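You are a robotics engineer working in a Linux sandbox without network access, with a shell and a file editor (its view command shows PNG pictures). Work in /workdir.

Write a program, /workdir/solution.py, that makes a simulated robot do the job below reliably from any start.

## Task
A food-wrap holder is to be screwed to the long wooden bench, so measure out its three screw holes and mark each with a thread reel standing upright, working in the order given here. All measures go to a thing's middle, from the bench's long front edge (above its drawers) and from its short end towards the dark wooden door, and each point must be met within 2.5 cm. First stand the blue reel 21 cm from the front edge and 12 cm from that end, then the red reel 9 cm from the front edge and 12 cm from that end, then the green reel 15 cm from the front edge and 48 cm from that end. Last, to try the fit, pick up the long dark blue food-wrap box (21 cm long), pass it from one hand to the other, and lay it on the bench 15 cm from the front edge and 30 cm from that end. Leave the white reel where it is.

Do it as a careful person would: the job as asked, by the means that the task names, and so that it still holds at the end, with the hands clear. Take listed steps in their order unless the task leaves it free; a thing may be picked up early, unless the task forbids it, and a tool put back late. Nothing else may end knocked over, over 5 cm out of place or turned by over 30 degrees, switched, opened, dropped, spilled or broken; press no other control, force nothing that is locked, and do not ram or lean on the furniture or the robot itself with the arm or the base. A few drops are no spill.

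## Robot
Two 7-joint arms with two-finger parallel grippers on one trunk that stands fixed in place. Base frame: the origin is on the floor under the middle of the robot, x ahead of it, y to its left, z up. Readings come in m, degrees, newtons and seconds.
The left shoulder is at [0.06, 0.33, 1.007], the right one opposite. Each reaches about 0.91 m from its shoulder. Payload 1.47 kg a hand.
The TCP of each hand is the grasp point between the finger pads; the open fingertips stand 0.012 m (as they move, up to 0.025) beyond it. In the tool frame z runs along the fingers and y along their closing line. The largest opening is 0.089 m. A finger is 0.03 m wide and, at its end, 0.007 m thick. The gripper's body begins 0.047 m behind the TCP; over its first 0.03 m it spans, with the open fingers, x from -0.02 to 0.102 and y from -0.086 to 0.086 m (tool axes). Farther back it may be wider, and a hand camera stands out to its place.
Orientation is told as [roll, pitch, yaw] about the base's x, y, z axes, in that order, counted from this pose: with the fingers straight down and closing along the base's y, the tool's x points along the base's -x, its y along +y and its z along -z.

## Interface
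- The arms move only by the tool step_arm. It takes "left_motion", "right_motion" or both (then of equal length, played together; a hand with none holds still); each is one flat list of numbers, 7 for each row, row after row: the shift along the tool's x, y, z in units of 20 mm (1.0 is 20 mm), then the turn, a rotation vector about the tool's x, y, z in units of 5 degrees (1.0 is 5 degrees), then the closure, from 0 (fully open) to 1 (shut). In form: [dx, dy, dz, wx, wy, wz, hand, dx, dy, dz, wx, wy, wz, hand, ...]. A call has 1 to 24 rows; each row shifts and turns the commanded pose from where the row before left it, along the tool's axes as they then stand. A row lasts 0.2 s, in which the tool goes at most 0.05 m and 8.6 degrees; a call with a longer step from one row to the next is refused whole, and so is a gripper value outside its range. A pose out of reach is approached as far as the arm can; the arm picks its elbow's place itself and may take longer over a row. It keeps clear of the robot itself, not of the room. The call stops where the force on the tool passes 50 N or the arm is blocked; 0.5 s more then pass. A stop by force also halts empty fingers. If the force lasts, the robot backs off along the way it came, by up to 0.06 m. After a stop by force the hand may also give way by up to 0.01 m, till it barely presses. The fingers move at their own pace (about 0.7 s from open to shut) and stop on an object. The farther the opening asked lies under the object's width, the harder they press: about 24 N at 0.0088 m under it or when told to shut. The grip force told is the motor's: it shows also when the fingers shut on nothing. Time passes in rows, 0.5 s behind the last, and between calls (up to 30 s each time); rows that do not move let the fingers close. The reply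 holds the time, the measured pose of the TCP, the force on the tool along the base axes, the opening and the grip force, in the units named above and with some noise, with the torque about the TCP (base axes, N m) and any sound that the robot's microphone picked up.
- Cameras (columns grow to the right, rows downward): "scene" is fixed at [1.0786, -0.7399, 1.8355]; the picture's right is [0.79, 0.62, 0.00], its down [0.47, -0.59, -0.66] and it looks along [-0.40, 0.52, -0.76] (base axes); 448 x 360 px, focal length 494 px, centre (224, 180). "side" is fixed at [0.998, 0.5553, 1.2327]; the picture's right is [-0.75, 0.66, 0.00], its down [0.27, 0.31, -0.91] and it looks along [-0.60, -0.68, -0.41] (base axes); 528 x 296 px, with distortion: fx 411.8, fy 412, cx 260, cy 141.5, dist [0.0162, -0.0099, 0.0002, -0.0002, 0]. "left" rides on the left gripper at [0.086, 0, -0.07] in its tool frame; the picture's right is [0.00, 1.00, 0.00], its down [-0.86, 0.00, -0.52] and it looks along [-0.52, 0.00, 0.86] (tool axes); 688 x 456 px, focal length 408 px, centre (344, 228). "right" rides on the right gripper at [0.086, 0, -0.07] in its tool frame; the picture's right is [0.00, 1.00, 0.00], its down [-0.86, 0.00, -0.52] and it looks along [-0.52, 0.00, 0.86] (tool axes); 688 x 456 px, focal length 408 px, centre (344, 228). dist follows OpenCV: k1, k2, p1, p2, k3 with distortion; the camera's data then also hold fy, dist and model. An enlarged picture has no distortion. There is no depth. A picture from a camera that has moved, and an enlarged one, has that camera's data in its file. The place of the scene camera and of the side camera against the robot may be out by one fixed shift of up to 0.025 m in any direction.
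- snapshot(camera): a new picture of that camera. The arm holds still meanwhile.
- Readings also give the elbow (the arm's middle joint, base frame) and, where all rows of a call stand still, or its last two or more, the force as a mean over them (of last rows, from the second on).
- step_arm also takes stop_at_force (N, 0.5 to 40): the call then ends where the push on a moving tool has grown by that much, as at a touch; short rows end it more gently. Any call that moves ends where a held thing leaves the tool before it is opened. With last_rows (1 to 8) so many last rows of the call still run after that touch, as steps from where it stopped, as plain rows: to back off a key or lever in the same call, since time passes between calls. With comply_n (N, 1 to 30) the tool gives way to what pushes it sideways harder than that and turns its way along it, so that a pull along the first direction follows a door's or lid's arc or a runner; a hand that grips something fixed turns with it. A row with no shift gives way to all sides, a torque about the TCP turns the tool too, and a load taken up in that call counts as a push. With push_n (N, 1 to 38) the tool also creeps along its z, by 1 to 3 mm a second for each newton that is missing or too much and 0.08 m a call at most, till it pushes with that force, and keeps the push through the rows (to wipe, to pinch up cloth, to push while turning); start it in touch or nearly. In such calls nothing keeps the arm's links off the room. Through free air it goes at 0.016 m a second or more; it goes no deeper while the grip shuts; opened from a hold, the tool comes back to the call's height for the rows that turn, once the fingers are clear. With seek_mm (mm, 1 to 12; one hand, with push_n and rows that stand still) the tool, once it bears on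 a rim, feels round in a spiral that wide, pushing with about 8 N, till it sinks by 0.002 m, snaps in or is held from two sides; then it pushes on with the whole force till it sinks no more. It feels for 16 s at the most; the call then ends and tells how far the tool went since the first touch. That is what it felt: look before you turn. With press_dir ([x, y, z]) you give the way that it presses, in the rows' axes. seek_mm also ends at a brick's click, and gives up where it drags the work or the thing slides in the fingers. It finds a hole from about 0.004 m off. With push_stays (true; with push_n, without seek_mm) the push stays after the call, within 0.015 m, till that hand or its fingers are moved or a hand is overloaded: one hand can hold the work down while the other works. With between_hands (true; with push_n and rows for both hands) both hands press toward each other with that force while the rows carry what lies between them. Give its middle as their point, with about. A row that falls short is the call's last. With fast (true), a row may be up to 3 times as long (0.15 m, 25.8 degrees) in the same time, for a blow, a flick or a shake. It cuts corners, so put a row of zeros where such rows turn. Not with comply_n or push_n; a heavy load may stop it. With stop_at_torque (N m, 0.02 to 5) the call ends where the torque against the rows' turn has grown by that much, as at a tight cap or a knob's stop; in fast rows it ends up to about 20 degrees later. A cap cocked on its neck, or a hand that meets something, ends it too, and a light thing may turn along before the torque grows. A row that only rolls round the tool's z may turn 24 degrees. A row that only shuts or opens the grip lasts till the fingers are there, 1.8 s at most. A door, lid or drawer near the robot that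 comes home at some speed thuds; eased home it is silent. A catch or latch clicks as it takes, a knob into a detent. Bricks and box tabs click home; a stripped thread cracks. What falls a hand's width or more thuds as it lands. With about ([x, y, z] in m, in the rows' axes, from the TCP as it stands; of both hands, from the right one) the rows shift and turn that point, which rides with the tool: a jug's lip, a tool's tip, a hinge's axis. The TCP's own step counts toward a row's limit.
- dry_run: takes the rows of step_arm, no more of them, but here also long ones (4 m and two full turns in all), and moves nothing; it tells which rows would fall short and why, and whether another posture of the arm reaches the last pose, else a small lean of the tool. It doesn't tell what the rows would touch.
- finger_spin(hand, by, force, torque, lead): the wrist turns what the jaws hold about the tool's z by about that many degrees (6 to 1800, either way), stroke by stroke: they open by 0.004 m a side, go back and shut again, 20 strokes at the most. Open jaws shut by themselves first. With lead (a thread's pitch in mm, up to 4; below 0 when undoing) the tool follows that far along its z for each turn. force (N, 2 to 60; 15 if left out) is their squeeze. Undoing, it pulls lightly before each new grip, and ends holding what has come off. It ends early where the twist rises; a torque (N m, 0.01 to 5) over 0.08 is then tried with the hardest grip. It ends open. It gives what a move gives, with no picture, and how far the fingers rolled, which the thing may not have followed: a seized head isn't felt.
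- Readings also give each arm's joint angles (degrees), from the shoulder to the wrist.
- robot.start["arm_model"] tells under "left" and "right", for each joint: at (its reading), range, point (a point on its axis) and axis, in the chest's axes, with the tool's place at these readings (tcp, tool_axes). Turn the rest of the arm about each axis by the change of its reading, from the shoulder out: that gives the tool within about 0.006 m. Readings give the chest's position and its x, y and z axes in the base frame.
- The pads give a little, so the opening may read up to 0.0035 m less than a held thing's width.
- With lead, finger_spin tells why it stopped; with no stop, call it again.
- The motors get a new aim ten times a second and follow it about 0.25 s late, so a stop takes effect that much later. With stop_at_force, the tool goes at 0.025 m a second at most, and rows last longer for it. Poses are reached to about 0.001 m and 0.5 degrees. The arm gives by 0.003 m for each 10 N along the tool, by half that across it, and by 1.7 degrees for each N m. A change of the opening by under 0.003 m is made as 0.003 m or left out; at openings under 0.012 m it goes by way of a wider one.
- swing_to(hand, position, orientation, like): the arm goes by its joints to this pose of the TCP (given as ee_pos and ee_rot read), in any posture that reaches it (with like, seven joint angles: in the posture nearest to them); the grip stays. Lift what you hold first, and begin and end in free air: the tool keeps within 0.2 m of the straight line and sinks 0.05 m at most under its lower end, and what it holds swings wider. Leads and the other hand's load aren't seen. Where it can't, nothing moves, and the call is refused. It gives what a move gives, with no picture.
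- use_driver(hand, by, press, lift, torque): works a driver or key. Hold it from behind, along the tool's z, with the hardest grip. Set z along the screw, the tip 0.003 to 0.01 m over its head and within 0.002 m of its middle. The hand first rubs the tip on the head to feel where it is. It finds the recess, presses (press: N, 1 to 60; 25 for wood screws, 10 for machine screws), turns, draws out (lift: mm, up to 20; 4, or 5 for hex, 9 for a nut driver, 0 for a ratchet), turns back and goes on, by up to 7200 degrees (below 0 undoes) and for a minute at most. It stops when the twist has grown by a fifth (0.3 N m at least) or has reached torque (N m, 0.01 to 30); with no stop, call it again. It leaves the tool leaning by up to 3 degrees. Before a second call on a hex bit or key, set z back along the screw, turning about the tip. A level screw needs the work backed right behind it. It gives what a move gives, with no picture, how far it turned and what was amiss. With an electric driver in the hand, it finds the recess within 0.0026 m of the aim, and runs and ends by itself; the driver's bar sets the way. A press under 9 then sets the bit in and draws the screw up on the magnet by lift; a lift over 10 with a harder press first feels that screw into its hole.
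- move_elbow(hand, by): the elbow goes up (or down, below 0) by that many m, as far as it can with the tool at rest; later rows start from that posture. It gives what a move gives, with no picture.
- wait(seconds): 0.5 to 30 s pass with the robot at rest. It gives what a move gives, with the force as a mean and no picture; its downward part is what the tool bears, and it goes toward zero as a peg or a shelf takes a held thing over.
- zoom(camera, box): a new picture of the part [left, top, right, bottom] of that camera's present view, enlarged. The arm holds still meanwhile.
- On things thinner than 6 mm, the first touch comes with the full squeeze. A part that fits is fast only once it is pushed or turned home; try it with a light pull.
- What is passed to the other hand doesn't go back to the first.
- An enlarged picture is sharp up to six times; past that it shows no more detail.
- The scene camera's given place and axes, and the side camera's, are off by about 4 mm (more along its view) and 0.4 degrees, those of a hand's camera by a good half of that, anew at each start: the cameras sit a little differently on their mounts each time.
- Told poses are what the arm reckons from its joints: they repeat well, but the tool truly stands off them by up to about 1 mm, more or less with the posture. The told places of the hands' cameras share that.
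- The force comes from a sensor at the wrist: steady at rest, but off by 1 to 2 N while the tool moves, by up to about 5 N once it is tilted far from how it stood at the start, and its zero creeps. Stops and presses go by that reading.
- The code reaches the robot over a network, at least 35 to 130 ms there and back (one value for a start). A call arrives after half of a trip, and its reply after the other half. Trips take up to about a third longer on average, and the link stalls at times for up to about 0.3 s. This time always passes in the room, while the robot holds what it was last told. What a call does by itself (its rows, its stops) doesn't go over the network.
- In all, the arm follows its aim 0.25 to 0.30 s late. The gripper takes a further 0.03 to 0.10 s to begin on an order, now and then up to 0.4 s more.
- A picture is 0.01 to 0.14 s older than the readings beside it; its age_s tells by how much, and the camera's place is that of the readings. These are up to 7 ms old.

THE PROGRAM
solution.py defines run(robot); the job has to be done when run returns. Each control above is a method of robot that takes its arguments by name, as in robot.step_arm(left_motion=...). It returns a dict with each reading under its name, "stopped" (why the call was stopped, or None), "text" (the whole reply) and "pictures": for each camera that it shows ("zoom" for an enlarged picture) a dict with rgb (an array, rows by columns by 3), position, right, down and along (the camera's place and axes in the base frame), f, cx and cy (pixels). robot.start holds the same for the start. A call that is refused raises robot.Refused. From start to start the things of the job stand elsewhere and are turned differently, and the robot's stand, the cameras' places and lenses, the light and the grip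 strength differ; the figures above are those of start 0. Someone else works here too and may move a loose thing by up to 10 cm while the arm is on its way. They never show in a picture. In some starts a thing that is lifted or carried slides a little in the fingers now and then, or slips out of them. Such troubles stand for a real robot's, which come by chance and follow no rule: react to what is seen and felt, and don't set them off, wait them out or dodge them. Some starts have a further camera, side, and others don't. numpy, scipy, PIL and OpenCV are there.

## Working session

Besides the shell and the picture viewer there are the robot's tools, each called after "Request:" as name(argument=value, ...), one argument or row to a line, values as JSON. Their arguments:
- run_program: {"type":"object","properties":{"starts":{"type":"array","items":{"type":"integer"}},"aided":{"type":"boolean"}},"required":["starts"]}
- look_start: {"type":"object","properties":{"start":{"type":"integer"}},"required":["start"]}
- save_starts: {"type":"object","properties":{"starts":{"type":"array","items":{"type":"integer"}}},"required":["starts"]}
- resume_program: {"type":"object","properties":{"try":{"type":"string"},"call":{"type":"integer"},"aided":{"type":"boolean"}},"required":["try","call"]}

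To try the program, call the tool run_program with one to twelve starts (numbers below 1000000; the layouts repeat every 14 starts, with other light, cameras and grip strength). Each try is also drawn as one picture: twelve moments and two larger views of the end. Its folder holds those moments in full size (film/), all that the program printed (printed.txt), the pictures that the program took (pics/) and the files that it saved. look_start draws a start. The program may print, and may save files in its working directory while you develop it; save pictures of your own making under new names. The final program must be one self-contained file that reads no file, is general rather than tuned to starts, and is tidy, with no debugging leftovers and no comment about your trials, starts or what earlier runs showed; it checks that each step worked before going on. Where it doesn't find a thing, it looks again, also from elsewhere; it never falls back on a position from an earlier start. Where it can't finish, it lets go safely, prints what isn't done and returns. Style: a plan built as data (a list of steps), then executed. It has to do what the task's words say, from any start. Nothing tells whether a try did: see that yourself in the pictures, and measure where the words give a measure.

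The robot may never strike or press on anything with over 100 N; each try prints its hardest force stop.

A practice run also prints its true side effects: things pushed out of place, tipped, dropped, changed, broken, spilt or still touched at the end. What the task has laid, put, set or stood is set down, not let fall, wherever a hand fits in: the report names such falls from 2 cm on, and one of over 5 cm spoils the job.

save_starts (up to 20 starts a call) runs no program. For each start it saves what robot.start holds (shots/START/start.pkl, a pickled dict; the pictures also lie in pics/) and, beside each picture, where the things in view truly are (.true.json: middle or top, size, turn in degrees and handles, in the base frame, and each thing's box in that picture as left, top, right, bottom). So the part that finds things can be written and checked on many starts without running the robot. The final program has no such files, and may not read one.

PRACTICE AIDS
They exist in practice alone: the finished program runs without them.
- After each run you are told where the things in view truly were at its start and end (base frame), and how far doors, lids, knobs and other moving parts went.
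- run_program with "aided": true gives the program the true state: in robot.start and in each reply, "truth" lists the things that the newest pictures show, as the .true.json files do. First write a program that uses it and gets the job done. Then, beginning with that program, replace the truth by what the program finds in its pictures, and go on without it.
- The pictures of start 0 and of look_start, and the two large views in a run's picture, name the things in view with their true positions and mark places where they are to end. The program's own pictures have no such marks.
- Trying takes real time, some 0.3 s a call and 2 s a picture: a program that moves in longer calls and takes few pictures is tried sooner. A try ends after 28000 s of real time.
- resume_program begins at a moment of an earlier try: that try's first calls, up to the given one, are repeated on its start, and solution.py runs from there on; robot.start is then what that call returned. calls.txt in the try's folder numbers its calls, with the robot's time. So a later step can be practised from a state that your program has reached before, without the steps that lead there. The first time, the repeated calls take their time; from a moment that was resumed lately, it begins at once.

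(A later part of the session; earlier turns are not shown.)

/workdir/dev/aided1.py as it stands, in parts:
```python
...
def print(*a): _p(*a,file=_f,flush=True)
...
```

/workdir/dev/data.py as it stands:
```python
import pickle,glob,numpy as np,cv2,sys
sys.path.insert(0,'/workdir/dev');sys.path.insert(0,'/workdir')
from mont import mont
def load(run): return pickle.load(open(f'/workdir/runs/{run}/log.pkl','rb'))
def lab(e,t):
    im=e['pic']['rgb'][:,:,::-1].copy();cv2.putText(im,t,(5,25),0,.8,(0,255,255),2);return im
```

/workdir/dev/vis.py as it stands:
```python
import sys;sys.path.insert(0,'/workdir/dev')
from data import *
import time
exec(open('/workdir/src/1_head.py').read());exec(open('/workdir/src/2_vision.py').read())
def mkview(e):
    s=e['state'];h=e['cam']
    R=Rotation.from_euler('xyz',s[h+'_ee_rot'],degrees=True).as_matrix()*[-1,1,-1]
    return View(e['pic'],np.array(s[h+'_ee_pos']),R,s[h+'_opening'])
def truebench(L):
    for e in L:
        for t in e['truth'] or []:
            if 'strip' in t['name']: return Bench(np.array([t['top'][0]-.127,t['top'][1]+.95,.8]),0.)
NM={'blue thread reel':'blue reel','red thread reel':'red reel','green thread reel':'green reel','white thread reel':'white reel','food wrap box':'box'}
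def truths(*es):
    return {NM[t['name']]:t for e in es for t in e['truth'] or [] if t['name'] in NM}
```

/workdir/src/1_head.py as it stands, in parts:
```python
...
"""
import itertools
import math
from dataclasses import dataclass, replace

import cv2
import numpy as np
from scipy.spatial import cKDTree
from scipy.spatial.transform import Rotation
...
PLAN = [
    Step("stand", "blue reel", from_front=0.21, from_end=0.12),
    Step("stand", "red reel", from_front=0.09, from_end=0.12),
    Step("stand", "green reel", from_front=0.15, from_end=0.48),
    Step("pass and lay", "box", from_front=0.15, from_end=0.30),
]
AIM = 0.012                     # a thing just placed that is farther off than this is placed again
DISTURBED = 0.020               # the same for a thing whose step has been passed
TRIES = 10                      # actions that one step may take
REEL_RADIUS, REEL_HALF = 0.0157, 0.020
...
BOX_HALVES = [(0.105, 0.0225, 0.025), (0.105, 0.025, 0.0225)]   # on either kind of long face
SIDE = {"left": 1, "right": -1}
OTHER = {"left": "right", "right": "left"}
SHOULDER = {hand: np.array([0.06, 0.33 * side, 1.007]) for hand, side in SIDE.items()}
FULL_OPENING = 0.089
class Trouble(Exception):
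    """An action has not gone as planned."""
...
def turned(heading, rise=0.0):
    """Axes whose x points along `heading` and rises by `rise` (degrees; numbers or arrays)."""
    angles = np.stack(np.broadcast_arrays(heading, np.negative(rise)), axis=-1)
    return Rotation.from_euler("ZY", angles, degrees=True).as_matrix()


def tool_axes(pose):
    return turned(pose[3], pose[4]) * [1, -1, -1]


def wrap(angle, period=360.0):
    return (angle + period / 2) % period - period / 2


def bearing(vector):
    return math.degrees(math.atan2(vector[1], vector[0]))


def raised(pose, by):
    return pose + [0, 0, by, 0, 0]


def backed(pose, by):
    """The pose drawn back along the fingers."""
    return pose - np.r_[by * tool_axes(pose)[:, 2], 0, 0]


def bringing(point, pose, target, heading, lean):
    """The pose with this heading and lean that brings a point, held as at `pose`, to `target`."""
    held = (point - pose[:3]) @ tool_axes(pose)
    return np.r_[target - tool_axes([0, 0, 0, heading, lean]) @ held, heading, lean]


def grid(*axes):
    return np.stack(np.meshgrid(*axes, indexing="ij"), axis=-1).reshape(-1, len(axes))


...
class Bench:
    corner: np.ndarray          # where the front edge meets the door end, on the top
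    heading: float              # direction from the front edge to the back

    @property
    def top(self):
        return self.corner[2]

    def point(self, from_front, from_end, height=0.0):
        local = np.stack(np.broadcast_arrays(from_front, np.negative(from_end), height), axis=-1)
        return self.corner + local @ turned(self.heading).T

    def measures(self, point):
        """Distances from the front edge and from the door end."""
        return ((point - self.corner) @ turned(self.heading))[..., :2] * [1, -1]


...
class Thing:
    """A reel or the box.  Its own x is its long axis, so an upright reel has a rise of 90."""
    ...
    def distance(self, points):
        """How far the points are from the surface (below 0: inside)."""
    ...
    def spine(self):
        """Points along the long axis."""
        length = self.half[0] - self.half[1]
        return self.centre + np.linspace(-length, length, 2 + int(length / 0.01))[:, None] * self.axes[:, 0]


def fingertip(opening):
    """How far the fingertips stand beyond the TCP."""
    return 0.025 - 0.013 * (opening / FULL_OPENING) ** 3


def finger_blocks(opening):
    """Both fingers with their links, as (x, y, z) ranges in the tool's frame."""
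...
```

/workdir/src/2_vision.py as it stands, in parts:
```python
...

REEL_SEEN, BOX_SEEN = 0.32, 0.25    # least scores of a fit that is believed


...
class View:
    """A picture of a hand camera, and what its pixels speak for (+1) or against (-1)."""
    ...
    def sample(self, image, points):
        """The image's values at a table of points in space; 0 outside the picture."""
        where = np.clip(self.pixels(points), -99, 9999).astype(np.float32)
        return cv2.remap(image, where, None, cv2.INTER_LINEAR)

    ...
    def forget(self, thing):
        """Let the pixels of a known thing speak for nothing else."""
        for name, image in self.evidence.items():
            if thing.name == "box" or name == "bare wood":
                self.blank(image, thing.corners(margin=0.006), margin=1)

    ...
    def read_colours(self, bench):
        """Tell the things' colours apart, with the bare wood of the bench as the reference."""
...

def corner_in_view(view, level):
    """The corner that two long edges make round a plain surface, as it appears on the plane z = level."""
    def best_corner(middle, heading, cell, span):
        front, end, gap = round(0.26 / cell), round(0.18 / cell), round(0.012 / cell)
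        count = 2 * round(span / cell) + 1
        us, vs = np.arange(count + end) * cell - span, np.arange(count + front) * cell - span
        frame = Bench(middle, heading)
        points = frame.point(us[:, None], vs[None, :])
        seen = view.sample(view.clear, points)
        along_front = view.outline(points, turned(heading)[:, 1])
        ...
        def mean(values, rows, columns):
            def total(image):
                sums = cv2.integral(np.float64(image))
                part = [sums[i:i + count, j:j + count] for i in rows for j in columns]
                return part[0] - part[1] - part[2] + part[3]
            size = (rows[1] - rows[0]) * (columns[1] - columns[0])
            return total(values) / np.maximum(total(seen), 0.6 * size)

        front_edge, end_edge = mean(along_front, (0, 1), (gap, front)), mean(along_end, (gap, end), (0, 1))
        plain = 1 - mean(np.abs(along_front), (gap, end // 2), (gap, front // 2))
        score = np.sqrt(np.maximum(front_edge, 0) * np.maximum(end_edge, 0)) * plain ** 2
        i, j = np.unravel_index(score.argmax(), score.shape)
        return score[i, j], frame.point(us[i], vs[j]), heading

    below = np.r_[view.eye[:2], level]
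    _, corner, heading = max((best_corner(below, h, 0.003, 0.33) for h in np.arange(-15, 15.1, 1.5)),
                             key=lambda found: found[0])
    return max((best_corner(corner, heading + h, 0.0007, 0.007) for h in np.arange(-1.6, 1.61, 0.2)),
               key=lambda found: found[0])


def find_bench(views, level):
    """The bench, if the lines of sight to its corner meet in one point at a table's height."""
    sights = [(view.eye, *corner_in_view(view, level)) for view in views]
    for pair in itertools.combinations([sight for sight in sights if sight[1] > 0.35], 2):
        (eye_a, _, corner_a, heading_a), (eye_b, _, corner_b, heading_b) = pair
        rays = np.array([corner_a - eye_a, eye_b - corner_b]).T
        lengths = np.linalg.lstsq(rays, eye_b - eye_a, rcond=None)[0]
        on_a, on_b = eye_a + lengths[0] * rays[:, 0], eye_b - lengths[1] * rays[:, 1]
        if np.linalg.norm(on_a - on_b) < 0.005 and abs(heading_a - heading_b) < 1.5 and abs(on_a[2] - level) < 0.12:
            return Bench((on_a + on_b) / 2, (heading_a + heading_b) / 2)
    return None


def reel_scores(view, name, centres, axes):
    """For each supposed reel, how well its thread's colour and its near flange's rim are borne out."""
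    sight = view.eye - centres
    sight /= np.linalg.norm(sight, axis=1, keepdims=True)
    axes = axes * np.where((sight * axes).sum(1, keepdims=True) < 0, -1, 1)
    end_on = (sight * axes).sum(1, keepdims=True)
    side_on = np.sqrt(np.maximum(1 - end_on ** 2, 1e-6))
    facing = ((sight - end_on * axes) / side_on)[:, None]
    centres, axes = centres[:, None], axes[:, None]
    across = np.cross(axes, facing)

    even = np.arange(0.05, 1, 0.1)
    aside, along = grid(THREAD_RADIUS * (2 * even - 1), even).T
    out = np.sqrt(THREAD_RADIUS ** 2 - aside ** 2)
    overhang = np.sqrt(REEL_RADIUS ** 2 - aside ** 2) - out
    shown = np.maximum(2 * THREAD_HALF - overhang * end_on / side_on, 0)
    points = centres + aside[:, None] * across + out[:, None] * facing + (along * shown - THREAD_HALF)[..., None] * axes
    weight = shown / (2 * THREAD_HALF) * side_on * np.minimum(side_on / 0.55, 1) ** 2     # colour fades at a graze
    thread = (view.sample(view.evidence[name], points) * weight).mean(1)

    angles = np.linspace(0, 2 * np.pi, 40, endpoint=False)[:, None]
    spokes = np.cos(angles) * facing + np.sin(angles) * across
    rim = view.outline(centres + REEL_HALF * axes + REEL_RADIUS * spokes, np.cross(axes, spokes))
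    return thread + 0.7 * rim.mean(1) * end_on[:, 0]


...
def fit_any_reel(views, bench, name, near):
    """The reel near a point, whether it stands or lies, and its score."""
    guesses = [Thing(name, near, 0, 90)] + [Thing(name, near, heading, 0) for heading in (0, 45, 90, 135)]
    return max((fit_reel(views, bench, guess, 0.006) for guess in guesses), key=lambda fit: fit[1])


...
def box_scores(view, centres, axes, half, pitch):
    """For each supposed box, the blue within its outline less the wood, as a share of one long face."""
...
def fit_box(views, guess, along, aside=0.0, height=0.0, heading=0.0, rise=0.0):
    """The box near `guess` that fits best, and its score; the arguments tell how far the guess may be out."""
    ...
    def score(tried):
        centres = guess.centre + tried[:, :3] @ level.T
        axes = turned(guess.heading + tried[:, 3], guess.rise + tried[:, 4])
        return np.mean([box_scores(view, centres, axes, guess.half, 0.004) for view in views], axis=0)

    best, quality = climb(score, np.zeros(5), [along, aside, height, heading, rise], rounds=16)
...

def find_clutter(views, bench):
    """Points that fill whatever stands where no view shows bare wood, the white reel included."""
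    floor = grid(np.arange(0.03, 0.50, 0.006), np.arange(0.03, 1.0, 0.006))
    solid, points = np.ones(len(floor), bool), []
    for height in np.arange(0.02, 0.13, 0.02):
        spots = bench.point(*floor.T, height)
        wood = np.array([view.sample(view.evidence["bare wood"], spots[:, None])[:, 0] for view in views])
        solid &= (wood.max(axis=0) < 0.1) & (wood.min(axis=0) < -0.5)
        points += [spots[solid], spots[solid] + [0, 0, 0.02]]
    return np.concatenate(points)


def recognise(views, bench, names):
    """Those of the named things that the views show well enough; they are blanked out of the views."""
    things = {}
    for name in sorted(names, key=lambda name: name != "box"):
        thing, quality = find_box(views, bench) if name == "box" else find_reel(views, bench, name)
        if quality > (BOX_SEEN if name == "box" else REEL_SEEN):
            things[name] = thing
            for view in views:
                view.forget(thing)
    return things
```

View /workdir/dev/a.png

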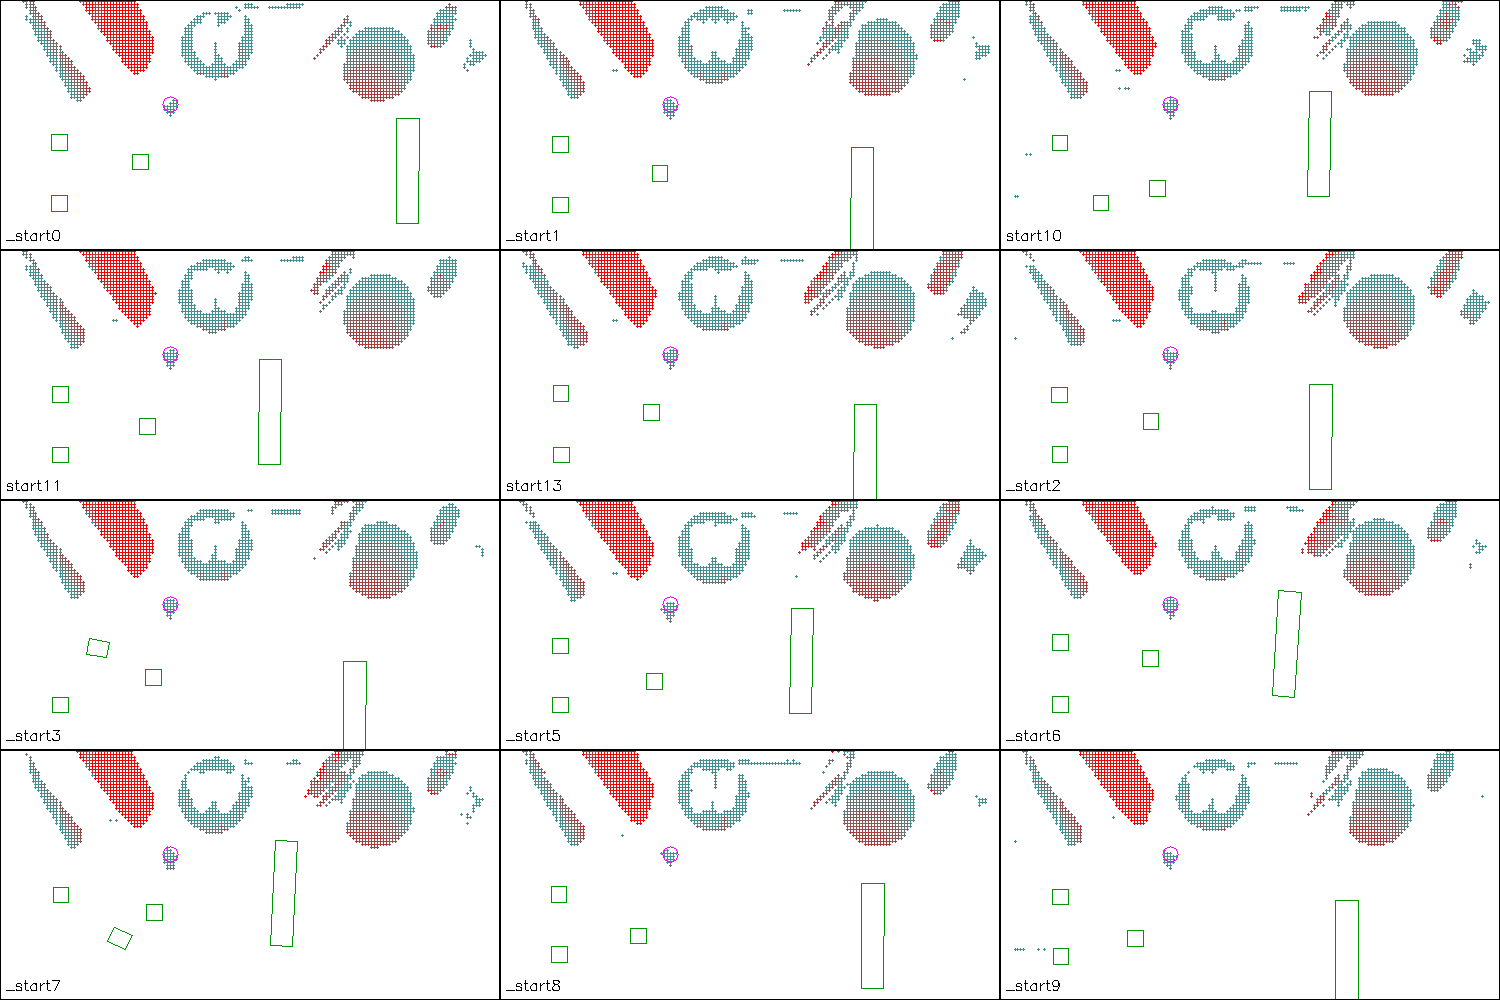

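```bash
cd /workdir && python - <<'EOF'
s=open('src/2_vision.py').read()
a=s.index('def find_clutter');b=s.index('def recognise')
s=s[:a]+'''def find_clutter(views, bench):
    """Points that fill whatever stands where no view shows bare wood, the white reel included."""
    us, vs = np.arange(0.03, 0.50, 0.006), np.arange(0.03, 1.0, 0.006)
    solid, points = np.ones((len(us), len(vs)), bool), []
    for height in np.arange(0.02, 0.13, 0.02):
        spots = bench.point(us[:, None], vs[None, :], height)
        wood = np.array([view.sample(view.evidence["bare wood"], spots) for view in views])
        solid = binary_opening(solid & (wood.max(axis=0) < 0.1) & (wood.min(axis=0) < -0.5), np.ones((2, 2)))
        points += [spots[solid], spots[solid] + [0, 0, 0.02]]
    return np.concatenate(points)


'''+s[b:]
a=s.index('def find_bench');b=s.index('def reel_scores')
s=s[:a]+'''def find_bench(sights):
    """The bench, if two lines of sight to its corner meet in one point at a table's height."""
    for pair in itertools.combinations([sight for sight in sights if sight[1] > CORNER_SEEN], 2):
        (eye_a, _, corner_a, heading_a), (eye_b, _, corner_b, heading_b) = pair
        rays = np.array([corner_a - eye_a, eye_b - corner_b]).T
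        lengths = np.linalg.lstsq(rays, eye_b - eye_a, rcond=None)[0]
        on_a, on_b = eye_a + lengths[0] * rays[:, 0], eye_b - lengths[1] * rays[:, 1]
        meet = np.linalg.norm(on_a - on_b) < 0.005 and abs(heading_a - heading_b) < 1.5
        if meet and abs(on_a[2] - TABLE_HEIGHT) < 0.12:
            return Bench((on_a + on_b) / 2, (heading_a + heading_b) / 2), (eye_a + eye_b) / 2
    return None, None


'''+s[b:]
s=s.replace('"""The bench, if two lines of sight to its corner meet in one point at a table\'s height."""','"""The bench and the point it is seen from, if two sights of its corner meet at a table\'s height."""')
s=s.replace('''def corner_in_view(view, level):
    """The corner that two long edges make round a plain surface, as it appears on the plane z = level."""''','''def sight_corner(view):
    """The corner that two long edges make round a plain surface: (eye, score, point on the ray, heading)."""''')
s=s.replace("below = np.r_[view.eye[:2], level]","below = np.r_[view.eye[:2], TABLE_HEIGHT]")
s=s.replace('''    return max((best_corner(corner, heading + h, 0.0007, 0.007) for h in np.arange(-1.6, 1.61, 0.2)),
               key=lambda found: found[0])''','''    return (view.eye, *max((best_corner(corner, heading + h, 0.0007, 0.007) for h in np.arange(-1.6, 1.61, 0.2)),
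                           key=lambda found: found[0]))''')
s=s.replace('''REEL_SEEN, BOX_SEEN = 0.32, 0.25    # least scores of a fit that is believed
''','''CORNER_SEEN, REEL_SEEN, BOX_SEEN = 0.35, 0.32, 0.25     # least scores of fits that are believed
TABLE_HEIGHT = 0.8                                      # a first guess; the top is then felt for
''')
open('src/2_vision.py','w').write(s)
s=open('src/1_head.py').read()
s=s.replace("from scipy.spatial import cKDTree","from scipy.ndimage import binary_opening\nfrom scipy.spatial import cKDTree")
s=s.replace("import itertools\nimport math\nfrom dataclasses import dataclass, replace\n","import itertools\nimport math\nfrom collections import Counter\nfrom contextlib import suppress\nfrom dataclasses import dataclass, replace\nfrom functools import cached_property, lru_cache\n")
s=s.replace('''    @property
    def axes(self):''','''    @cached_property
    def axes(self):''')
s=s.replace('''def bearing(vector):
    return math.degrees(math.atan2(vector[1], vector[0]))
''','''def azimuth(hand, point):
    """The direction from the hand's shoulder to the point."""
    x, y = point[:2] - SHOULDER[hand][:2]
    return math.degrees(math.atan2(y, x))


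def untwisted(hand, point, heading):
    """The heading, counted the way round that the wrist can take at this point."""
    return azimuth(hand, point) + wrap(heading - azimuth(hand, point))
''')
open('src/1_head.py','w').write(s)
EOF
cat > src/3_arms.py <<'EOF'


# ---------------------------------------------------------------- arms

class Arms:
    """The robot, moved by poses; a move that does not arrive raises Trouble."""

    def __init__(self, robot):
        self.robot = robot
        self.state = robot.start
        self.asked = {hand: self.opening(hand) for hand in SIDE}

    def call(self, control, **arguments):
        try:
            return getattr(self.robot, control)(**arguments)
        except self.robot.Refused as refusal:
            raise Trouble(f"{control} was refused ({refusal})") from refusal

    def frame(self, hand):
        turn = Rotation.from_euler("xyz", self.state[f"{hand}_ee_rot"], degrees=True)
        return np.array(self.state[f"{hand}_ee_pos"]), turn.as_matrix() * [-1, 1, -1]

    def joints(self, hand):
        return np.array(self.state[f"{hand}_joint angles"])

    def pose(self, hand):
        tcp, axes = self.frame(hand)
        heading, lean = np.degrees([math.atan2(axes[0, 1], -axes[1, 1]), math.atan2(axes[2, 0], -axes[2, 2])])
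        roughly = azimuth(hand, tcp) + SIDE[hand] * self.joints(hand)[6]
        return np.r_[tcp, roughly + wrap(heading - roughly), lean]

    def opening(self, hand):
        return min(self.state[f"{hand}_opening"], FULL_OPENING)

    def holds(self, hand):
        return self.opening(hand) > 0.015 and self.state[f"{hand}_finger_force"] > 2

    def is_at(self, hand, pose):
        error = np.abs(self.pose(hand) - pose)
        return error[:3].max() < 0.004 and error[3:].max() < 3

    def look(self, hand):
        picture = self.call("snapshot", camera=hand)["pictures"][hand]
        return View(picture, *self.frame(hand), self.opening(hand))

    def rows(self, hand, way, pace, turn):
        """The rows that lead through the poses, `pace` metres and `turn` degrees long at most."""
        tcp, axes = self.frame(hand)
        rows = []
        for begin, end in zip([self.pose(hand), *way], way):
            change = end - begin
            count = math.ceil(max(np.linalg.norm(change[:3]) / pace, np.linalg.norm(change[3:]) / turn, 1))
            for pose in np.linspace(begin, end, count + 1)[1:]:
                twist = Rotation.from_matrix(axes.T @ tool_axes(pose)).as_rotvec(degrees=True)
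                rows.append([*(pose[:3] - tcp) @ axes / 0.02, *twist / 5, 1 - self.asked[hand] / FULL_OPENING])
                tcp, axes = pose[:3], tool_axes(pose)
        return np.array(rows)

    def play(self, hand, rows, **options):
        """Play the rows; tell why they were stopped, if they were."""
        for first in range(0, len(rows), 24):
            motion = {f"{hand}_motion": rows[first:first + 24].ravel().tolist()}
            self.state = self.call("step_arm", **motion, **options)
            if self.state["stopped"]:
                return self.state["stopped"]
        return None

    def can_follow(self, hand, way):
        with suppress(Trouble):
            motion = {f"{hand}_motion": self.rows(hand, way, 0.3, 70).ravel().tolist()}
            return "fall short" not in self.call("dry_run", **motion)["text"]
        return False

    def move(self, hand, *way, opening=None, pace=0.04, turn=7.5, **options):
        if opening is not None:
            self.asked[hand] = opening
        for poses in (way, way[-1:]):
            stopped = self.play(hand, self.rows(hand, poses, pace, turn), **options)
            if stopped:
                raise Trouble(stopped.split(";")[0])
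            if self.is_at(hand, way[-1]):
                return
        raise Trouble(f"the {hand} hand has fallen short of its aim")

    def feel_down(self, hand, pose):
        """Go slowly down to the pose; tell whether something was touched on the way."""
        stopped = self.play(hand, self.rows(hand, [pose], 0.004, 2), stop_at_force=4)
        return bool(stopped)

    def grip(self, hand, opening):
        self.asked[hand] = opening
        self.play(hand, np.array([[0, 0, 0, 0, 0, 0, 1 - opening / FULL_OPENING]]))

    def take_posture(self, hand, joints):
        """Bring an elbow that has wandered back near these joint angles; the hand ends where it is."""
        if np.abs(self.joints(hand) - joints).max() > 40:
            with suppress(Trouble):
                self.state = self.call("swing_to", hand=hand, position=self.state[f"{hand}_ee_pos"],
                                       orientation=self.state[f"{hand}_ee_rot"], like=joints)
EOF
cat > src/4_plan.py <<'EOF'


# ---------------------------------------------------------------- choosing grips and ways

HIGH, HOVER, CARRY = 0.16, 0.065, 0.06      # heights over a grip: to travel, to look and to carry
BOX_GRIP, BOX_LEAN = 0.06, 40               # each hand holds the box so far from its middle, so leaning
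RIGHTING = 80                               # a lying reel is turned so far up, and then settles by itself
ROOMY = 0.06                                # a wider gap than this is no better


@dataclass(frozen=True)
class Transfer:
    hand: str
    opening: float
    pick: np.ndarray
    put: np.ndarray
    place: Thing


@lru_cache
def hand_points(opening):
    """Points on the fingers, the gripper's body, its camera and the wrist, in the tool's frame."""
    blocks = finger_blocks(opening) + [((-0.02, 0.102), (-0.086, 0.086), (-0.077, -0.047)),
                                       ((0.06, 0.115), (-0.03, 0.03), (-0.11, -0.06))]
    points = [grid(*[np.linspace(a, b, 2 + int(abs(b - a) / 0.016)) for a, b in block]) for block in blocks]
    angles = np.linspace(0, 2 * np.pi, 24, endpoint=False)
    for back, radius in ((0.10, 0.05), (0.14, 0.055), (0.19, 0.10), (0.247, 0.13)):
        points.append(np.c_[radius * np.cos(angles), radius * np.sin(angles), np.full(24, -back)])
    return np.concatenate(points)


def stretch(hand, pose):
    """The distance from the shoulder to the wrist, which cannot pass 0.645 m."""
    along = tool_axes(pose)[:, 2]
    reach = pose[:3] - 0.247 * along - SHOULDER[hand]
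    return math.hypot(reach @ along, np.linalg.norm(np.cross(reach, along)) - 0.076)


def grips(thing):
    """The (heading, lean, width) of every way to take hold of the thing."""
    if thing.name == "box":
        return [(thing.heading + turn, BOX_LEAN, 2 * thing.half[1]) for turn in (0, 180)]
    if thing.upright:
        return [(heading, lean, 2 * REEL_RADIUS) for heading in range(0, 360, 15) for lean in range(0, 50, 8)]
    return [(thing.heading + turn, lean, 2 * (REEL_HALF if turn % 180 else REEL_RADIUS))
            for turn in range(0, 360, 90) for lean in range(-25, 50, 10)]


def grip_pose(hand, thing, heading, lean):
    heading = untwisted(hand, thing.centre, heading)
    if thing.name == "box":
        return np.r_[thing.centre + turned(heading) @ [-BOX_GRIP, 0, 0.011], heading, lean]
    along = tool_axes([0, 0, 0, heading, lean])[:, 2]
    height = 0.005 - fingertip(2 * REEL_RADIUS) * along[2] + 0.015 * math.hypot(*along[:2])   # tips just clear
    over_middle = height - (REEL_HALF if thing.upright else REEL_RADIUS)
    return np.r_[thing.centre + along * over_middle / along[2], heading, lean]


def put_poses(hand, thing, pick, place):
    """The poses in which the thing, taken at `pick`, comes to be as `place`."""
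    righted = place.upright and not thing.upright
    if righted and (pick[4] > 0 or abs(wrap(pick[3] - thing.heading, 180)) > 1):
        return []
    headings = range(0, 360, 15) if place.upright else pick[3] + place.heading - thing.heading + np.array([0, 180])
    return [bringing(thing.centre, pick, place.centre, untwisted(hand, place.centre, heading),
                     pick[4] + RIGHTING * righted) for heading in headings]


class Scene:
    """What is on the bench, as last seen."""

    def __init__(self, bench, things, clutter):
        self.bench, self.things = bench, things
        self.clutter = cKDTree(clutter)

    def gap(self, points, handled=None):
        """How near the points come to anything on the bench but the handled thing."""
        gaps = [thing.distance(points).min() for thing in self.things.values() if thing.name != handled]
        return min(ROOMY, self.clutter.query(points, distance_upper_bound=ROOMY)[0].min(), *gaps)

    def room(self, place):
        """The free space round a thing that were at this place."""
        return self.gap(place.spine(), place.name) - place.half[1]

    def hand_gap(self, pose, opening, handled):
        points = pose[:3] + hand_points(opening) @ tool_axes(pose).T
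        over_bench = self.bench.measures(points)[:, 0] > -0.02
        return -math.inf if (points[over_bench, 2] < self.bench.top).any() else self.gap(points, handled)

    def cost(self, hand, pose, opening, handled):
        """How tight and how awkward a pose is; endless if it is out of reach or meets something."""
        reach = max(stretch(hand, pose), stretch(hand, raised(pose, HIGH)))
        gap = self.hand_gap(pose, opening, handled) if reach < 0.64 else -math.inf
        if gap < 0:
            return math.inf
        twist = pose[3] - azimuth(hand, pose)
        terms = [max(0.018 - gap, 0) / 0.006, max(reach - 0.60, 0) / 0.015, twist / 80, pose[4] / 45]
        return float(np.square(terms).sum())

    def transfers(self, thing, places, hands):
        """The ways to move the thing to one of the places, the best first."""
        def best_two(hand, poses, opening):
            costs = [(self.cost(hand, pose, opening, thing.name), pose) for pose in poses]
            return sorted((pair for pair in costs if pair[0] < math.inf), key=lambda pair: pair[0])[:2]

        kinds = {}
        for heading, lean, width in grips(thing):
            kinds.setdefault((lean, width), []).append(heading)
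        found = []
        for play, penalty in ((0.026, 0), (0.014, 5)):
            for hand, ((lean, width), headings) in itertools.product(hands, kinds.items()):
                picks = best_two(hand, [grip_pose(hand, thing, heading, lean) for heading in headings], width + play)
                for (pick_cost, pick), place in itertools.product(picks, places):
                    for put_cost, put in best_two(hand, put_poses(hand, thing, pick, place), width + play):
                        cost = pick_cost + put_cost + penalty + 5 * np.linalg.norm(place.centre - thing.centre)
                        found.append((cost, Transfer(hand, width + play, pick, put, place)))
            if any(cost < 5 for cost, _ in found):
                break
        return [transfer for _, transfer in sorted(found, key=lambda pair: pair[0])]

    def place(self, thing, from_front, from_end, heading, upright):
        """The thing as it would rest at these measures."""
        centre = self.bench.point(from_front, from_end, thing.half[0 if upright else 2])
        return replace(thing, centre=centre, heading=self.bench.heading + heading, rise=90 if upright else 0)

    def spare_places(self, thing, upright, kept_free=()):
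        """A few roomy places along the front of the bench, the nearest first."""
        rows = (0.14,) if thing.name == "box" else (0.07, 0.11)
        places = [self.place(thing, u, v, 0, upright) for u, v in grid(rows, np.arange(0.08, 0.85, 0.05))]
        places = [place for place in places if self.room(place) > 0.025
                  and all(other.distance(place.spine()).min() > ROOMY for other in kept_free)]
        return sorted(places, key=lambda place: np.linalg.norm(place.centre - thing.centre))[:8]

    def route(self, thing, transfer):
        """Poses that carry the thing from pick to put, round the other things rather than over them."""
        pick, put = transfer.pick, transfer.put
        begin = np.r_[self.bench.measures(thing.centre), pick[3]]
        end = np.r_[self.bench.measures(transfer.place.centre), put[3]]

        def pose_at(u, v, heading):
            centre = self.bench.point(u, v, thing.centre[2] - self.bench.top + CARRY)
            return bringing(thing.centre, pick, centre, heading, pick[4])

        def cost(stops):
            total = 0
            for a, b in zip(stops, stops[1:]):
                length = np.linalg.norm((b - a) * [1, 1, 0.001]) / 6
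                for u, v, heading in np.linspace(a, b, 6):
                    below = self.place(thing, u, v, thing.heading + heading - pick[3], thing.upright)
                    near = max(0.035 - self.room(below), 0) + max(0.08 - u, 0)
                    blocked = self.hand_gap(pose_at(u, v, heading), transfer.opening, thing.name) < 0.01
                    total += length * (1 + near / 0.005 + 100 * blocked)
            return total

        routes = [np.array([begin, end])]
        for lane, share in grid(np.arange(0.07, 0.24, 0.04), (0.0, 0.25)):
            turn_offs = [[lane, np.interp(k, (0, 1), (begin[1], end[1])), end[2]] for k in (share, 0.75)]
            routes.append(np.array([begin, *turn_offs, end]))
        return [pose_at(*stop) for stop in min(routes, key=cost)] + [raised(put, CARRY)]
EOF
cat > src/5_job.py <<'EOF'


# ---------------------------------------------------------------- the job

CORNER_LOOKOUTS = [(0.66, 0.30), (0.58, 0.15), (0.54, 0.36), (0.60, 0.50), (0.48, 0.20), (0.64, 0.05)]
LOOKOUTS = [        # from the front edge, from the end, height, heading, lean; the hands rest at the first
    {"left": (-0.05, 0.17, 0.29, -180, -15), "right": (-0.05, 0.60, 0.29, 180, -15)},
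    {"left": (0.08, 0.08, 0.26, 100, -5), "right": (0.08, 0.70, 0.26, -100, -5)},
    {"left": (0.14, 0.22, 0.28, 0, 25), "right": (0.14, 0.60, 0.28, 0, 25)},
]
REST_POSTURE = {"left": [58, -32, -27, 125, -21, 74, -142], "right": [73, -41, -38, 126, -32, 81, -136]}


class Job:
    def __init__(self, robot):
        self.arms = Arms(robot)
        self.bench = self.scene = None
        self.placed = set()         # the things that a hand has last set down at their places
        self.checked = set()        # the steps that have been seen to hold
        self.box_hands = list(SIDE)     # the hands that may pick up the box
        self.box_passed = False
        self.way_back = {}          # for a hand that holds something: where it can set it down, and the opening

    # -- looking

    def measure_bench(self):
        """Find the corner at the door end by sight, and the height of the top by a light touch."""
        views, sights = [], []
        for x, y in CORNER_LOOKOUTS:
            self.arms.move("left", np.array([x, y, TABLE_HEIGHT + 0.3, -30, 10]), opening=0)
            views.append(self.arms.look("left"))
            sights.append(sight_corner(views[-1]))
            bench, eye = find_bench(sights)
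            if bench:
                break
        else:
            raise Trouble("the bench's corner is not to be seen")
        scene = Scene(bench, {}, find_clutter([view.read_colours(bench) for view in views], bench))
        spots = bench.point(*grid((0.07, 0.11, 0.15), (0.08, 0.13, 0.18)).T, fingertip(0))
        touch = np.r_[max(spots, key=lambda spot: scene.gap(spot[None])), -10, 10]
        self.arms.move("left", raised(touch, HIGH), raised(touch, 0.04))
        heights = [self.arms.pose("left")[2]]
        while len(heights) < 2 or heights[-2] - heights[-1] > 0.002:
            if not self.arms.feel_down("left", raised(touch, -0.04)):
                raise Trouble("the bench's top is not where it seemed to be")
            heights.append(self.arms.pose("left")[2])
        tcp, axes = self.arms.frame("left")
        top = (tcp + hand_points(0) @ axes.T)[:, 2].min()
        self.bench = Bench(eye + (bench.corner - eye) * (top - eye[2]) / (bench.top - eye[2]), bench.heading)
        self.arms.move("left", raised(touch, HIGH))

    def go_to_lookout(self, hand, lookout=LOOKOUTS[0]):
        u, v, height, heading, lean = lookout[hand]
        pose = np.r_[self.bench.point(u, v, height), self.bench.heading + heading, lean]
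        if not self.arms.is_at(hand, pose):
            self.arms.move(hand, pose, opening=0)
        if lookout is LOOKOUTS[0]:
            self.arms.take_posture(hand, REST_POSTURE[hand])

    def look(self, hand):
        return self.arms.look(hand).read_colours(self.bench)

    def survey(self):
        """Look the bench over, from more places if a thing is missing.  The hands end at rest."""
        missing, things, clutter = [step.thing for step in PLAN], {}, None
        for lookout in LOOKOUTS:
            if not missing:
                break
            for hand in SIDE:
                with suppress(Trouble):
                    self.go_to_lookout(hand, lookout)
            views = [self.look(hand) for hand in SIDE]
            for view, thing in itertools.product(views, things.values()):
                view.forget(thing)
            things.update(recognise(views, self.bench, missing))
            missing = [name for name in missing if name not in things]
            if clutter is None:
                clutter = find_clutter(views, self.bench)
        self.scene = Scene(self.bench, things, clutter)
        for hand in SIDE:
            self.go_to_lookout(hand)

    def holds(self, step):
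        thing = self.scene.things.get(step.thing) if self.scene else None
        if thing is None or step.thing not in self.placed or thing.upright != (step.action == "stand"):
            return False
        miss = np.linalg.norm(self.bench.measures(thing.centre) - [step.from_front, step.from_end])
        return miss < (DISTURBED if step in self.checked else AIM)

    def seen(self, name):
        if name not in self.scene.things:
            raise Trouble(f"the {name} is not to be seen")
        return self.scene.things[name]

    # -- handling

    def choose(self, thing, transfers):
        """The first of the transfers that the arm can follow from end to end."""
        for transfer in transfers[:12]:
            way = [raised(transfer.pick, HIGH), transfer.pick, *self.scene.route(thing, transfer), transfer.put]
            if self.arms.can_follow(transfer.hand, way + [raised(transfer.put, HIGH)]):
                return transfer
        return None

    def best_transfer(self, thing, places):
        hands = self.box_hands if thing.name == "box" else list(SIDE)
        return self.choose(thing, self.scene.transfers(thing, places, hands))

    def line_up(self, thing, transfer):
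        """Hover over the thing till a close look bears out where it is; give the thing and the pick."""
        hand, pick, expected = transfer.hand, transfer.pick, thing
        self.arms.move(hand, raised(pick, HIGH), raised(pick, HOVER), opening=transfer.opening)
        for _ in range(3):
            seen = look_closely(self.look(hand), self.bench, expected)
            turn = 0 if seen is None or thing.upright else wrap(seen.heading - thing.heading, 180)
            if seen is None or np.linalg.norm(seen.centre - thing.centre) > 0.025 or abs(turn) > 25:
                break
            pick = bringing(thing.centre, transfer.pick, seen.centre, transfer.pick[3] + turn, transfer.pick[4])
            self.arms.move(hand, raised(pick, HOVER))
            if np.linalg.norm(seen.centre - expected.centre) < 0.008:
                return replace(seen, heading=thing.heading + turn), pick
            expected = seen
        raise Trouble(f"the {thing.name} is no longer where it was")

    def take_hold(self, hand, thing):
        """Close on the thing: fully on a reel, and on the carton only just past its width."""
        widths = sorted((2 * half[1] for half in BOX_HALVES), reverse=True)
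        for opening in [width - 0.002 for width in widths] if thing.name == "box" else [0]:
            self.arms.grip(hand, opening)
            if self.arms.holds(hand):
                return
        raise Trouble(f"the {hand} hand has not got hold of the {thing.name}")

    def fetch(self, thing, transfer):
        """Pick the thing up and carry it to above its place."""
        hand = transfer.hand
        thing, pick = self.line_up(thing, transfer)
        self.placed.discard(thing.name)
        self.arms.move(hand, pick, pace=0.02, stop_at_force=5)
        self.way_back[hand] = pick, transfer.opening
        self.take_hold(hand, thing)
        if thing.name == "box":
            self.box_hands = [hand]
        self.carry(hand, *self.scene.route(thing, replace(transfer, pick=pick)))

    def carry(self, hand, *way):
        self.arms.move(hand, *way, pace=0.02, turn=5)
        if not self.arms.holds(hand):
            raise Trouble(f"the {hand} hand has lost what it held")

    def set_down(self, hand, put, opening):
        """Lower what the hand holds till the bench bears it, let go and draw back."""
        for _ in range(2):
            self.arms.feel_down(hand, raised(put, -0.012))
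            early = self.arms.pose(hand)[2] - put[2]
            if early < 0.005:
                break
        if not self.arms.holds(hand):
            raise Trouble(f"the {hand} hand has lost what it held")
        if early > 0.03:
            raise Trouble(f"something is under what the {hand} hand holds")
        self.release(hand, opening)

    def release(self, hand, opening):
        self.arms.grip(hand, opening)
        self.way_back.pop(hand, None)
        here = self.arms.pose(hand)
        self.arms.move(hand, raised(here, HOVER), pace=0.02)
        self.arms.move(hand, raised(here, HIGH))

    def relocate(self, thing, transfer):
        if transfer is None:
            raise Trouble(f"no hand has a clear way to move the {thing.name}")
        self.fetch(thing, transfer)
        self.set_down(transfer.hand, transfer.put, transfer.opening)

    def let_go_safely(self):
        """Set down what a hand still holds, and lift both hands clear of the bench."""
        for hand in SIDE:
            if hand in self.way_back and self.arms.holds(hand):
                pose, opening = self.way_back[hand]
                with suppress(Trouble):
                    self.arms.move(hand, np.r_[self.arms.pose(hand)[:2], pose[2] + CARRY, self.arms.pose(hand)[3:]],
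                                   raised(pose, CARRY), pace=0.02, turn=5)
                with suppress(Trouble):
                    self.arms.feel_down(hand, raised(self.arms.pose(hand), -CARRY - 0.02))
                    self.release(hand, opening)
            self.way_back.pop(hand, None)
            here = self.arms.pose(hand)
            low = (self.bench.top if self.bench else TABLE_HEIGHT) + HIGH + 0.03 - here[2]
            if low > 0.01:
                with suppress(Trouble):
                    self.arms.move(hand, raised(here, low), pace=0.02)

    # -- the plan's actions

    def stand(self, step):
        """Stand the reel on its point, or do what has to come first: clear the point, or right the reel."""
        reel = self.seen(step.thing)
        place = self.scene.place(reel, step.from_front, step.from_end, 0, upright=True)
        for other in self.scene.things.values():
            if other is not reel and other.distance(place.spine()).min() < REEL_RADIUS + 0.008:
                spare = self.scene.spare_places(other, other.upright, kept_free=[place])
                return self.relocate(other, self.best_transfer(other, spare))
        transfer = self.best_transfer(reel, [place]) if reel.upright else None
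        if transfer:
            self.relocate(reel, transfer)
            return self.placed.add(reel.name)
        transfer = self.best_transfer(reel, self.scene.spare_places(reel, True, kept_free=[reel] * reel.upright))
        self.relocate(reel, transfer or self.best_transfer(reel, self.scene.spare_places(reel, False)))

    def pass_and_lay(self, step):
        """Pass the box from hand to hand and lay it along the bench; once passed, it stays with that hand."""
        box = self.seen(step.thing)
        place = self.scene.place(box, step.from_front, step.from_end, 90, upright=False)
        if self.box_passed:
            self.relocate(box, self.best_transfer(box, [place]))
            return self.placed.add(box.name)
        meeting = self.scene.place(box, step.from_front - 0.03, step.from_end, 90, upright=False)
        offers = [transfer for transfer in self.scene.transfers(box, [meeting], self.box_hands)
                  if transfer.put[3] * SIDE[transfer.hand] < 0]
        offer = self.choose(box, offers)
        if offer is None:
            raise Trouble("no hand has a clear way to pick up the box")
        giver, taker = offer.hand, OTHER[offer.hand]
        self.fetch(box, offer)
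        self.way_back[giver] = offer.put, offer.opening
        self.hand_over(giver, self.level_box(giver, box), offer.opening)
        self.go_to_lookout(giver)
        box = self.level_box(taker, box)
        here = self.arms.pose(taker)
        put = bringing(box.centre, here, place.centre, here[3], here[4] - box.rise)
        self.carry(taker, raised(put, CARRY))
        self.set_down(taker, put, offer.opening)
        self.placed.add(box.name)

    def level_box(self, hand, box):
        """See with the other hand's camera how the box sits in this hand, and level it if it droops."""
        here = self.arms.pose(hand)
        box = replace(box, centre=here[:3] + turned(here[3]) @ [BOX_GRIP, 0, -0.011], heading=here[3], rise=0)
        for _ in range(3):
            box, quality = fit_box([self.look(OTHER[hand])], box, along=0.012, height=0.008, rise=6)
            if quality < 2 * BOX_SEEN:
                raise Trouble(f"the box is not to be seen in the {hand} hand")
            if abs(box.rise) < 3:
                break
            here = self.arms.pose(hand)
            lean = np.clip(here[4] - box.rise, 20, 60)
            centre = np.r_[box.centre[:2], self.bench.top + box.half[2] + CARRY]
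            self.carry(hand, bringing(box.centre, here, centre, here[3], lean))
            box = replace(box, centre=centre, rise=box.rise + lean - here[4])
        return box

    def hand_over(self, giver, box, opening):
        taker = OTHER[giver]
        heading = untwisted(taker, box.centre, box.heading + 180)
        along = max(BOX_GRIP, 2 * BOX_GRIP - (box.centre - self.arms.pose(giver)[:3]) @ box.axes[:, 0])
        if along > box.half[0] - 0.015:
            raise Trouble("the box leaves no room for a second hand")
        take = np.r_[box.centre + box.axes @ [along, 0, 0.008], heading, BOX_LEAN - box.rise]
        self.arms.move(taker, backed(take, 0.16), backed(take, 0.06), opening=opening + 0.006)
        try:
            self.arms.move(taker, take, pace=0.02, stop_at_force=5)
            self.take_hold(taker, box)
        except Trouble:
            self.arms.grip(taker, opening)
            self.arms.move(taker, backed(take, 0.16), pace=0.02)
            raise
        self.way_back = {taker: (raised(take, -CARRY), opening)}
        self.box_hands, self.box_passed = [taker], True
        self.arms.grip(giver, opening + 0.006)
        self.arms.move(giver, backed(self.arms.pose(giver), 0.14), pace=0.025)
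        if not self.arms.holds(taker):
            raise Trouble(f"the {taker} hand has lost the box")

    # -- working off the plan

    def attempt(self, action, *arguments):
        try:
            action(*arguments)
            return True
        except Trouble as trouble:
            print(f"Trouble: {trouble}.")
            self.let_go_safely()
            return False

    def work(self):
        actions = {"stand": self.stand, "pass and lay": self.pass_and_lay}
        tries = Counter()
        if not (self.attempt(self.measure_bench) or self.attempt(self.measure_bench)):
            return
        while self.attempt(self.survey) or self.attempt(self.survey):
            self.checked.update(itertools.takewhile(self.holds, PLAN))
            step = next(itertools.filterfalse(self.holds, PLAN), None)
            if step is None or tries[step] == TRIES:
                return
            tries[step] += 1
            self.attempt(actions[step.action], step)


def run(robot):
    job = Job(robot)
    job.work()
    for step in PLAN:
        print(f"{'Done' if job.holds(step) else 'NOT DONE'}: {step.action} the {step.thing}, "
              f"{step.from_front * 100:.0f} cm from the front edge and {step.from_end * 100:.0f} cm from the end.")
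EOF
cat >> src/2_vision.py <<'EOF'


def look_closely(view, bench, thing):
    """The thing as a view from just above it shows it, or None if it is not there as it was."""
    if thing.name == "box":
        seen, quality = fit_box([view], thing, along=0.008, aside=0.006, heading=4)
        return seen if quality > 2 * BOX_SEEN else None
    seen, quality = fit_any_reel([view], bench, thing.name, thing.centre)
    return seen if quality > REEL_SEEN and seen.upright == thing.upright else None
EOF
cat > dev/t_hoverbox.py <<'EOF'
from vis import *
np.set_printoptions(precision=1,suppress=True)
for run in sorted(glob.glob('/workdir/runs/005_*')):
    L=load(run.split('/')[-1]);B=truebench(L)
    for e in L:
      if e['tag']=='box pregrasp':
        s=e['state'];p=np.array(s['right_ee_pos']);hd=s['right_ee_rot'][2]+180
        T=truths(e)['box'];v=mkview(e).read_colours(B)
        for off in (0,.003,-.003):
            g=Thing('box',np.r_[(p+turned(hd)[:,0]*.06)[:2]+off,.825],hd+off*700,0,BOX_HALVES[0])
            b,q=fit_box([v],g,along=.008,aside=.006,heading=4)
            print(run[-7:],(b.centre-T['centre'])[:2]*1e3,round(wrap(b.heading-T['yaw'],180),1),round(q,2),end=' | ')
        print()
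EOF
cd dev && python t_hoverbox.py
```

```text
_start0 [ 0.5 -1.5] -0.1 0.82 | _start0 [-3.9 -1.5] -0.1 0.83 | _start0 [-4.1 -1.5] -0.1 0.83 | 
_start1 [0.2 1.4] -0.3 0.81 | _start1 [1.9 1.6] -0.2 0.83 | _start1 [2.7 1.4] -0.3 0.84 | 
start10 [-2.6 -0.9] -0.4 0.83 | start10 [ 0.9 -0.8] -0.4 0.84 | start10 [-0.4 -0.8] -0.4 0.8 | 
start11 [-3.9 -0.5] -0.7 0.79 | start11 [-8.1 -0.3] -0.4 0.78 | start11 [-6.2 -0.6] -0.7 0.83 | 
start13 [-0.1  1.3] -0.1 0.83 | start13 [-3.4  1.3] -0.1 0.81 | start13 [-3.1  1.2] -0.2 0.81 | 
_start2 [313.6 107.2] -34.0 0.0 | _start2 [305.3 128.8] -29.0 0.0 | _start2 [-19.   -3.7] 0.4 0.5 | 
_start2 [-9.1  0.8] -0.3 0.8 | _start2 [-2.9  0.5] -0.4 0.84 | _start2 [5.  0.1] -0.5 0.85 | 
_start3 [-3.7  1.8] -0.6 0.82 | _start3 [-10.7   1.4] -0.4 0.78 | _start3 [-4.8  1.7] -0.6 0.8 | 
_start5 [-1.5 -1.7] -0.1 0.84 | _start5 [-2.6 -1.9] -0.2 0.8 | _start5 [-3.5 -1.8] -0.1 0.81 | 
_start6 [-8.3 -3.5] -0.1 0.82 | _start6 [-6.4 -3.5] -0.1 0.81 | _start6 [ 3.3 -3.4] 0.0 0.85 | 
_start7 [-7.6  1.6] 0.1 0.82 | _start7 [-12.2   1.7] 0.1 0.83 | _start7 [-4.7  1.6] 0.0 0.85 | 
_start8 [-8.9 -2.1] -0.4 0.81 | _start8 [-1.  -2.2] -0.4 0.82 | _start8 [ 0.7 -2.2] -0.4 0.84 | 
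_start9 [-9.3 -0.7] -0.2 0.79 | _start9 [-1.8 -0.6] -0.2 0.81 | _start9 [-7.7 -0.7] -0.2 0.79 | 
```

```bash
cd /workdir && wc -l src/*.py && python - <<'EOF'
s=open('src/2_vision.py').read()
old='''        return np.mean([box_scores(view, centres, axes, guess.half, 0.004) for view in views], axis=0)
'''
new='''        fit = np.mean([box_scores(view, centres, axes, guess.half, 0.004) for view in views], axis=0)
        return fit - 2 * np.abs(tried[:, 0])        # where neither end is in sight, the guess stands
'''
assert old in s
open('src/2_vision.py','w').write(s.replace(old,new))
EOF
cat > dev/t_hoverbox.py <<'EOF'
from vis import *
np.set_printoptions(precision=0,suppress=True)
for run in sorted(glob.glob('/workdir/runs/005_*')):
    L=load(run.split('/')[-1]);B=truebench(L)
    for e in L:
      if e['tag']=='box pregrasp':
        T=truths(e)['box'];v=mkview(e).read_colours(B);hd=wrap(T['yaw'],180)
        print(run[-7:],end=' ')
        for off in (0,.003,-.003,.03,-.03,.06,-.06):
            g=Thing('box',np.array(T['centre'])+[off,.002,0],hd+1,0,BOX_HALVES[0])
            b,q=fit_box([v],g,along=.008,aside=.006,heading=4)
            print(round((b.centre-g.centre)[0]*1e3),round(q,2),end=' | ')
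        print()
EOF
cd dev && python t_hoverbox.py && python t_held.py
```

```text
  169 src/1_head.py
  289 src/2_vision.py
   99 src/3_arms.py
  159 src/4_plan.py
  306 src/5_job.py
 1022 total
_start0 0 0.84 | 1 0.85 | 1 0.84 | -8 0.8 | 16 0.79 | -48 0.7 | 27 0.71 | 
_start1 -1 0.84 | 0 0.85 | 0 0.8 | -24 0.8 | 15 0.76 | -54 0.73 | 39 0.71 | 
start10 1 0.84 | 2 0.85 | 0 0.84 | -25 0.8 | 14 0.74 | -53 0.72 | 19 0.67 | 
start11 1 0.84 | -1 0.84 | 1 0.84 | -28 0.79 | 8 0.78 | -58 0.73 | 22 0.72 | 
start13 -1 0.84 | 0 0.85 | -1 0.83 | -27 0.8 | 13 0.8 | -57 0.74 | 11 0.71 | 
_start2 -2 0.53 | -1 0.53 | 0 0.5 | -2 0.54 | 0 0.48 | -12 0.54 | 21 0.43 | 
_start2 0 0.8 | 2 0.85 | 0 0.84 | -25 0.8 | 6 0.73 | -54 0.72 | 39 0.69 | 
_start3 0 0.83 | 1 0.83 | -1 0.82 | -26 0.78 | 12 0.74 | -56 0.72 | 23 0.66 | 
_start5 -1 0.85 | 0 0.86 | -1 0.82 | -27 0.8 | 12 0.76 | -57 0.74 | 15 0.71 | 
_start6 -1 0.84 | 0 0.85 | -2 0.83 | -27 0.79 | 13 0.78 | -55 0.71 | 21 0.7 | 
_start7 -1 0.85 | 0 0.86 | 2 0.85 | -27 0.81 | 13 0.78 | -57 0.75 | 21 0.7 | 
_start8 1 0.84 | 2 0.85 | 0 0.84 | -25 0.8 | 13 0.76 | -55 0.74 | 18 0.7 | 
_start9 -1 0.8 | 0 0.82 | 1 0.81 | -24 0.78 | 13 0.77 | -54 0.72 | 19 0.68 | 
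_start0 [-0.5  0.9  5.4] moved [ 0.5 -0.8 -0.6] -0.2 0 0.98
_start1 [ 1.2 -1.6 -0.5] moved [-1.2  3.1 -2.9] -3.4 4 1.02
start10 [-0.  -1.7  4.4] moved [ 0.   1.4 -1.1] -1.5 2 0.99
start11 [ 0.3 -0.   2.2] moved [-0.3  2.8  2. ] -1.7 0 0.94
start13 [-0.2 -1.1  2.9] moved [ 0.2  0.4 -4.8] -4.1 4 1.03
_start2 [-0.9  1.8  2.4] moved [ 0.9  0.5 -1.3] 0.1 0 0.95
_start3 [0.2 1.5 4.7] moved [-0.2  1.8  0.2] -0.9 0 0.95
_start5 [-0.2 -1.9  0.3] moved [0.2 0.9 0.3] 1.1 1 0.99
_start6 [-0.  -0.8  2.5] moved [-0.  -1.9 -1.5] -0.9 1 1.02
_start7 [ 0.4 -2.  -0.4] moved [-0.4  1.   0.7] -0.1 0 1.01
_start8 [-0.5 -0.2  2.4] moved [ 0.5  1.2 -0.6] 0.1 0 0.95
_start9 [0.5 0.8 0.5] moved [-0.5  1.5 -4.2] -5.1 4 0.94
```

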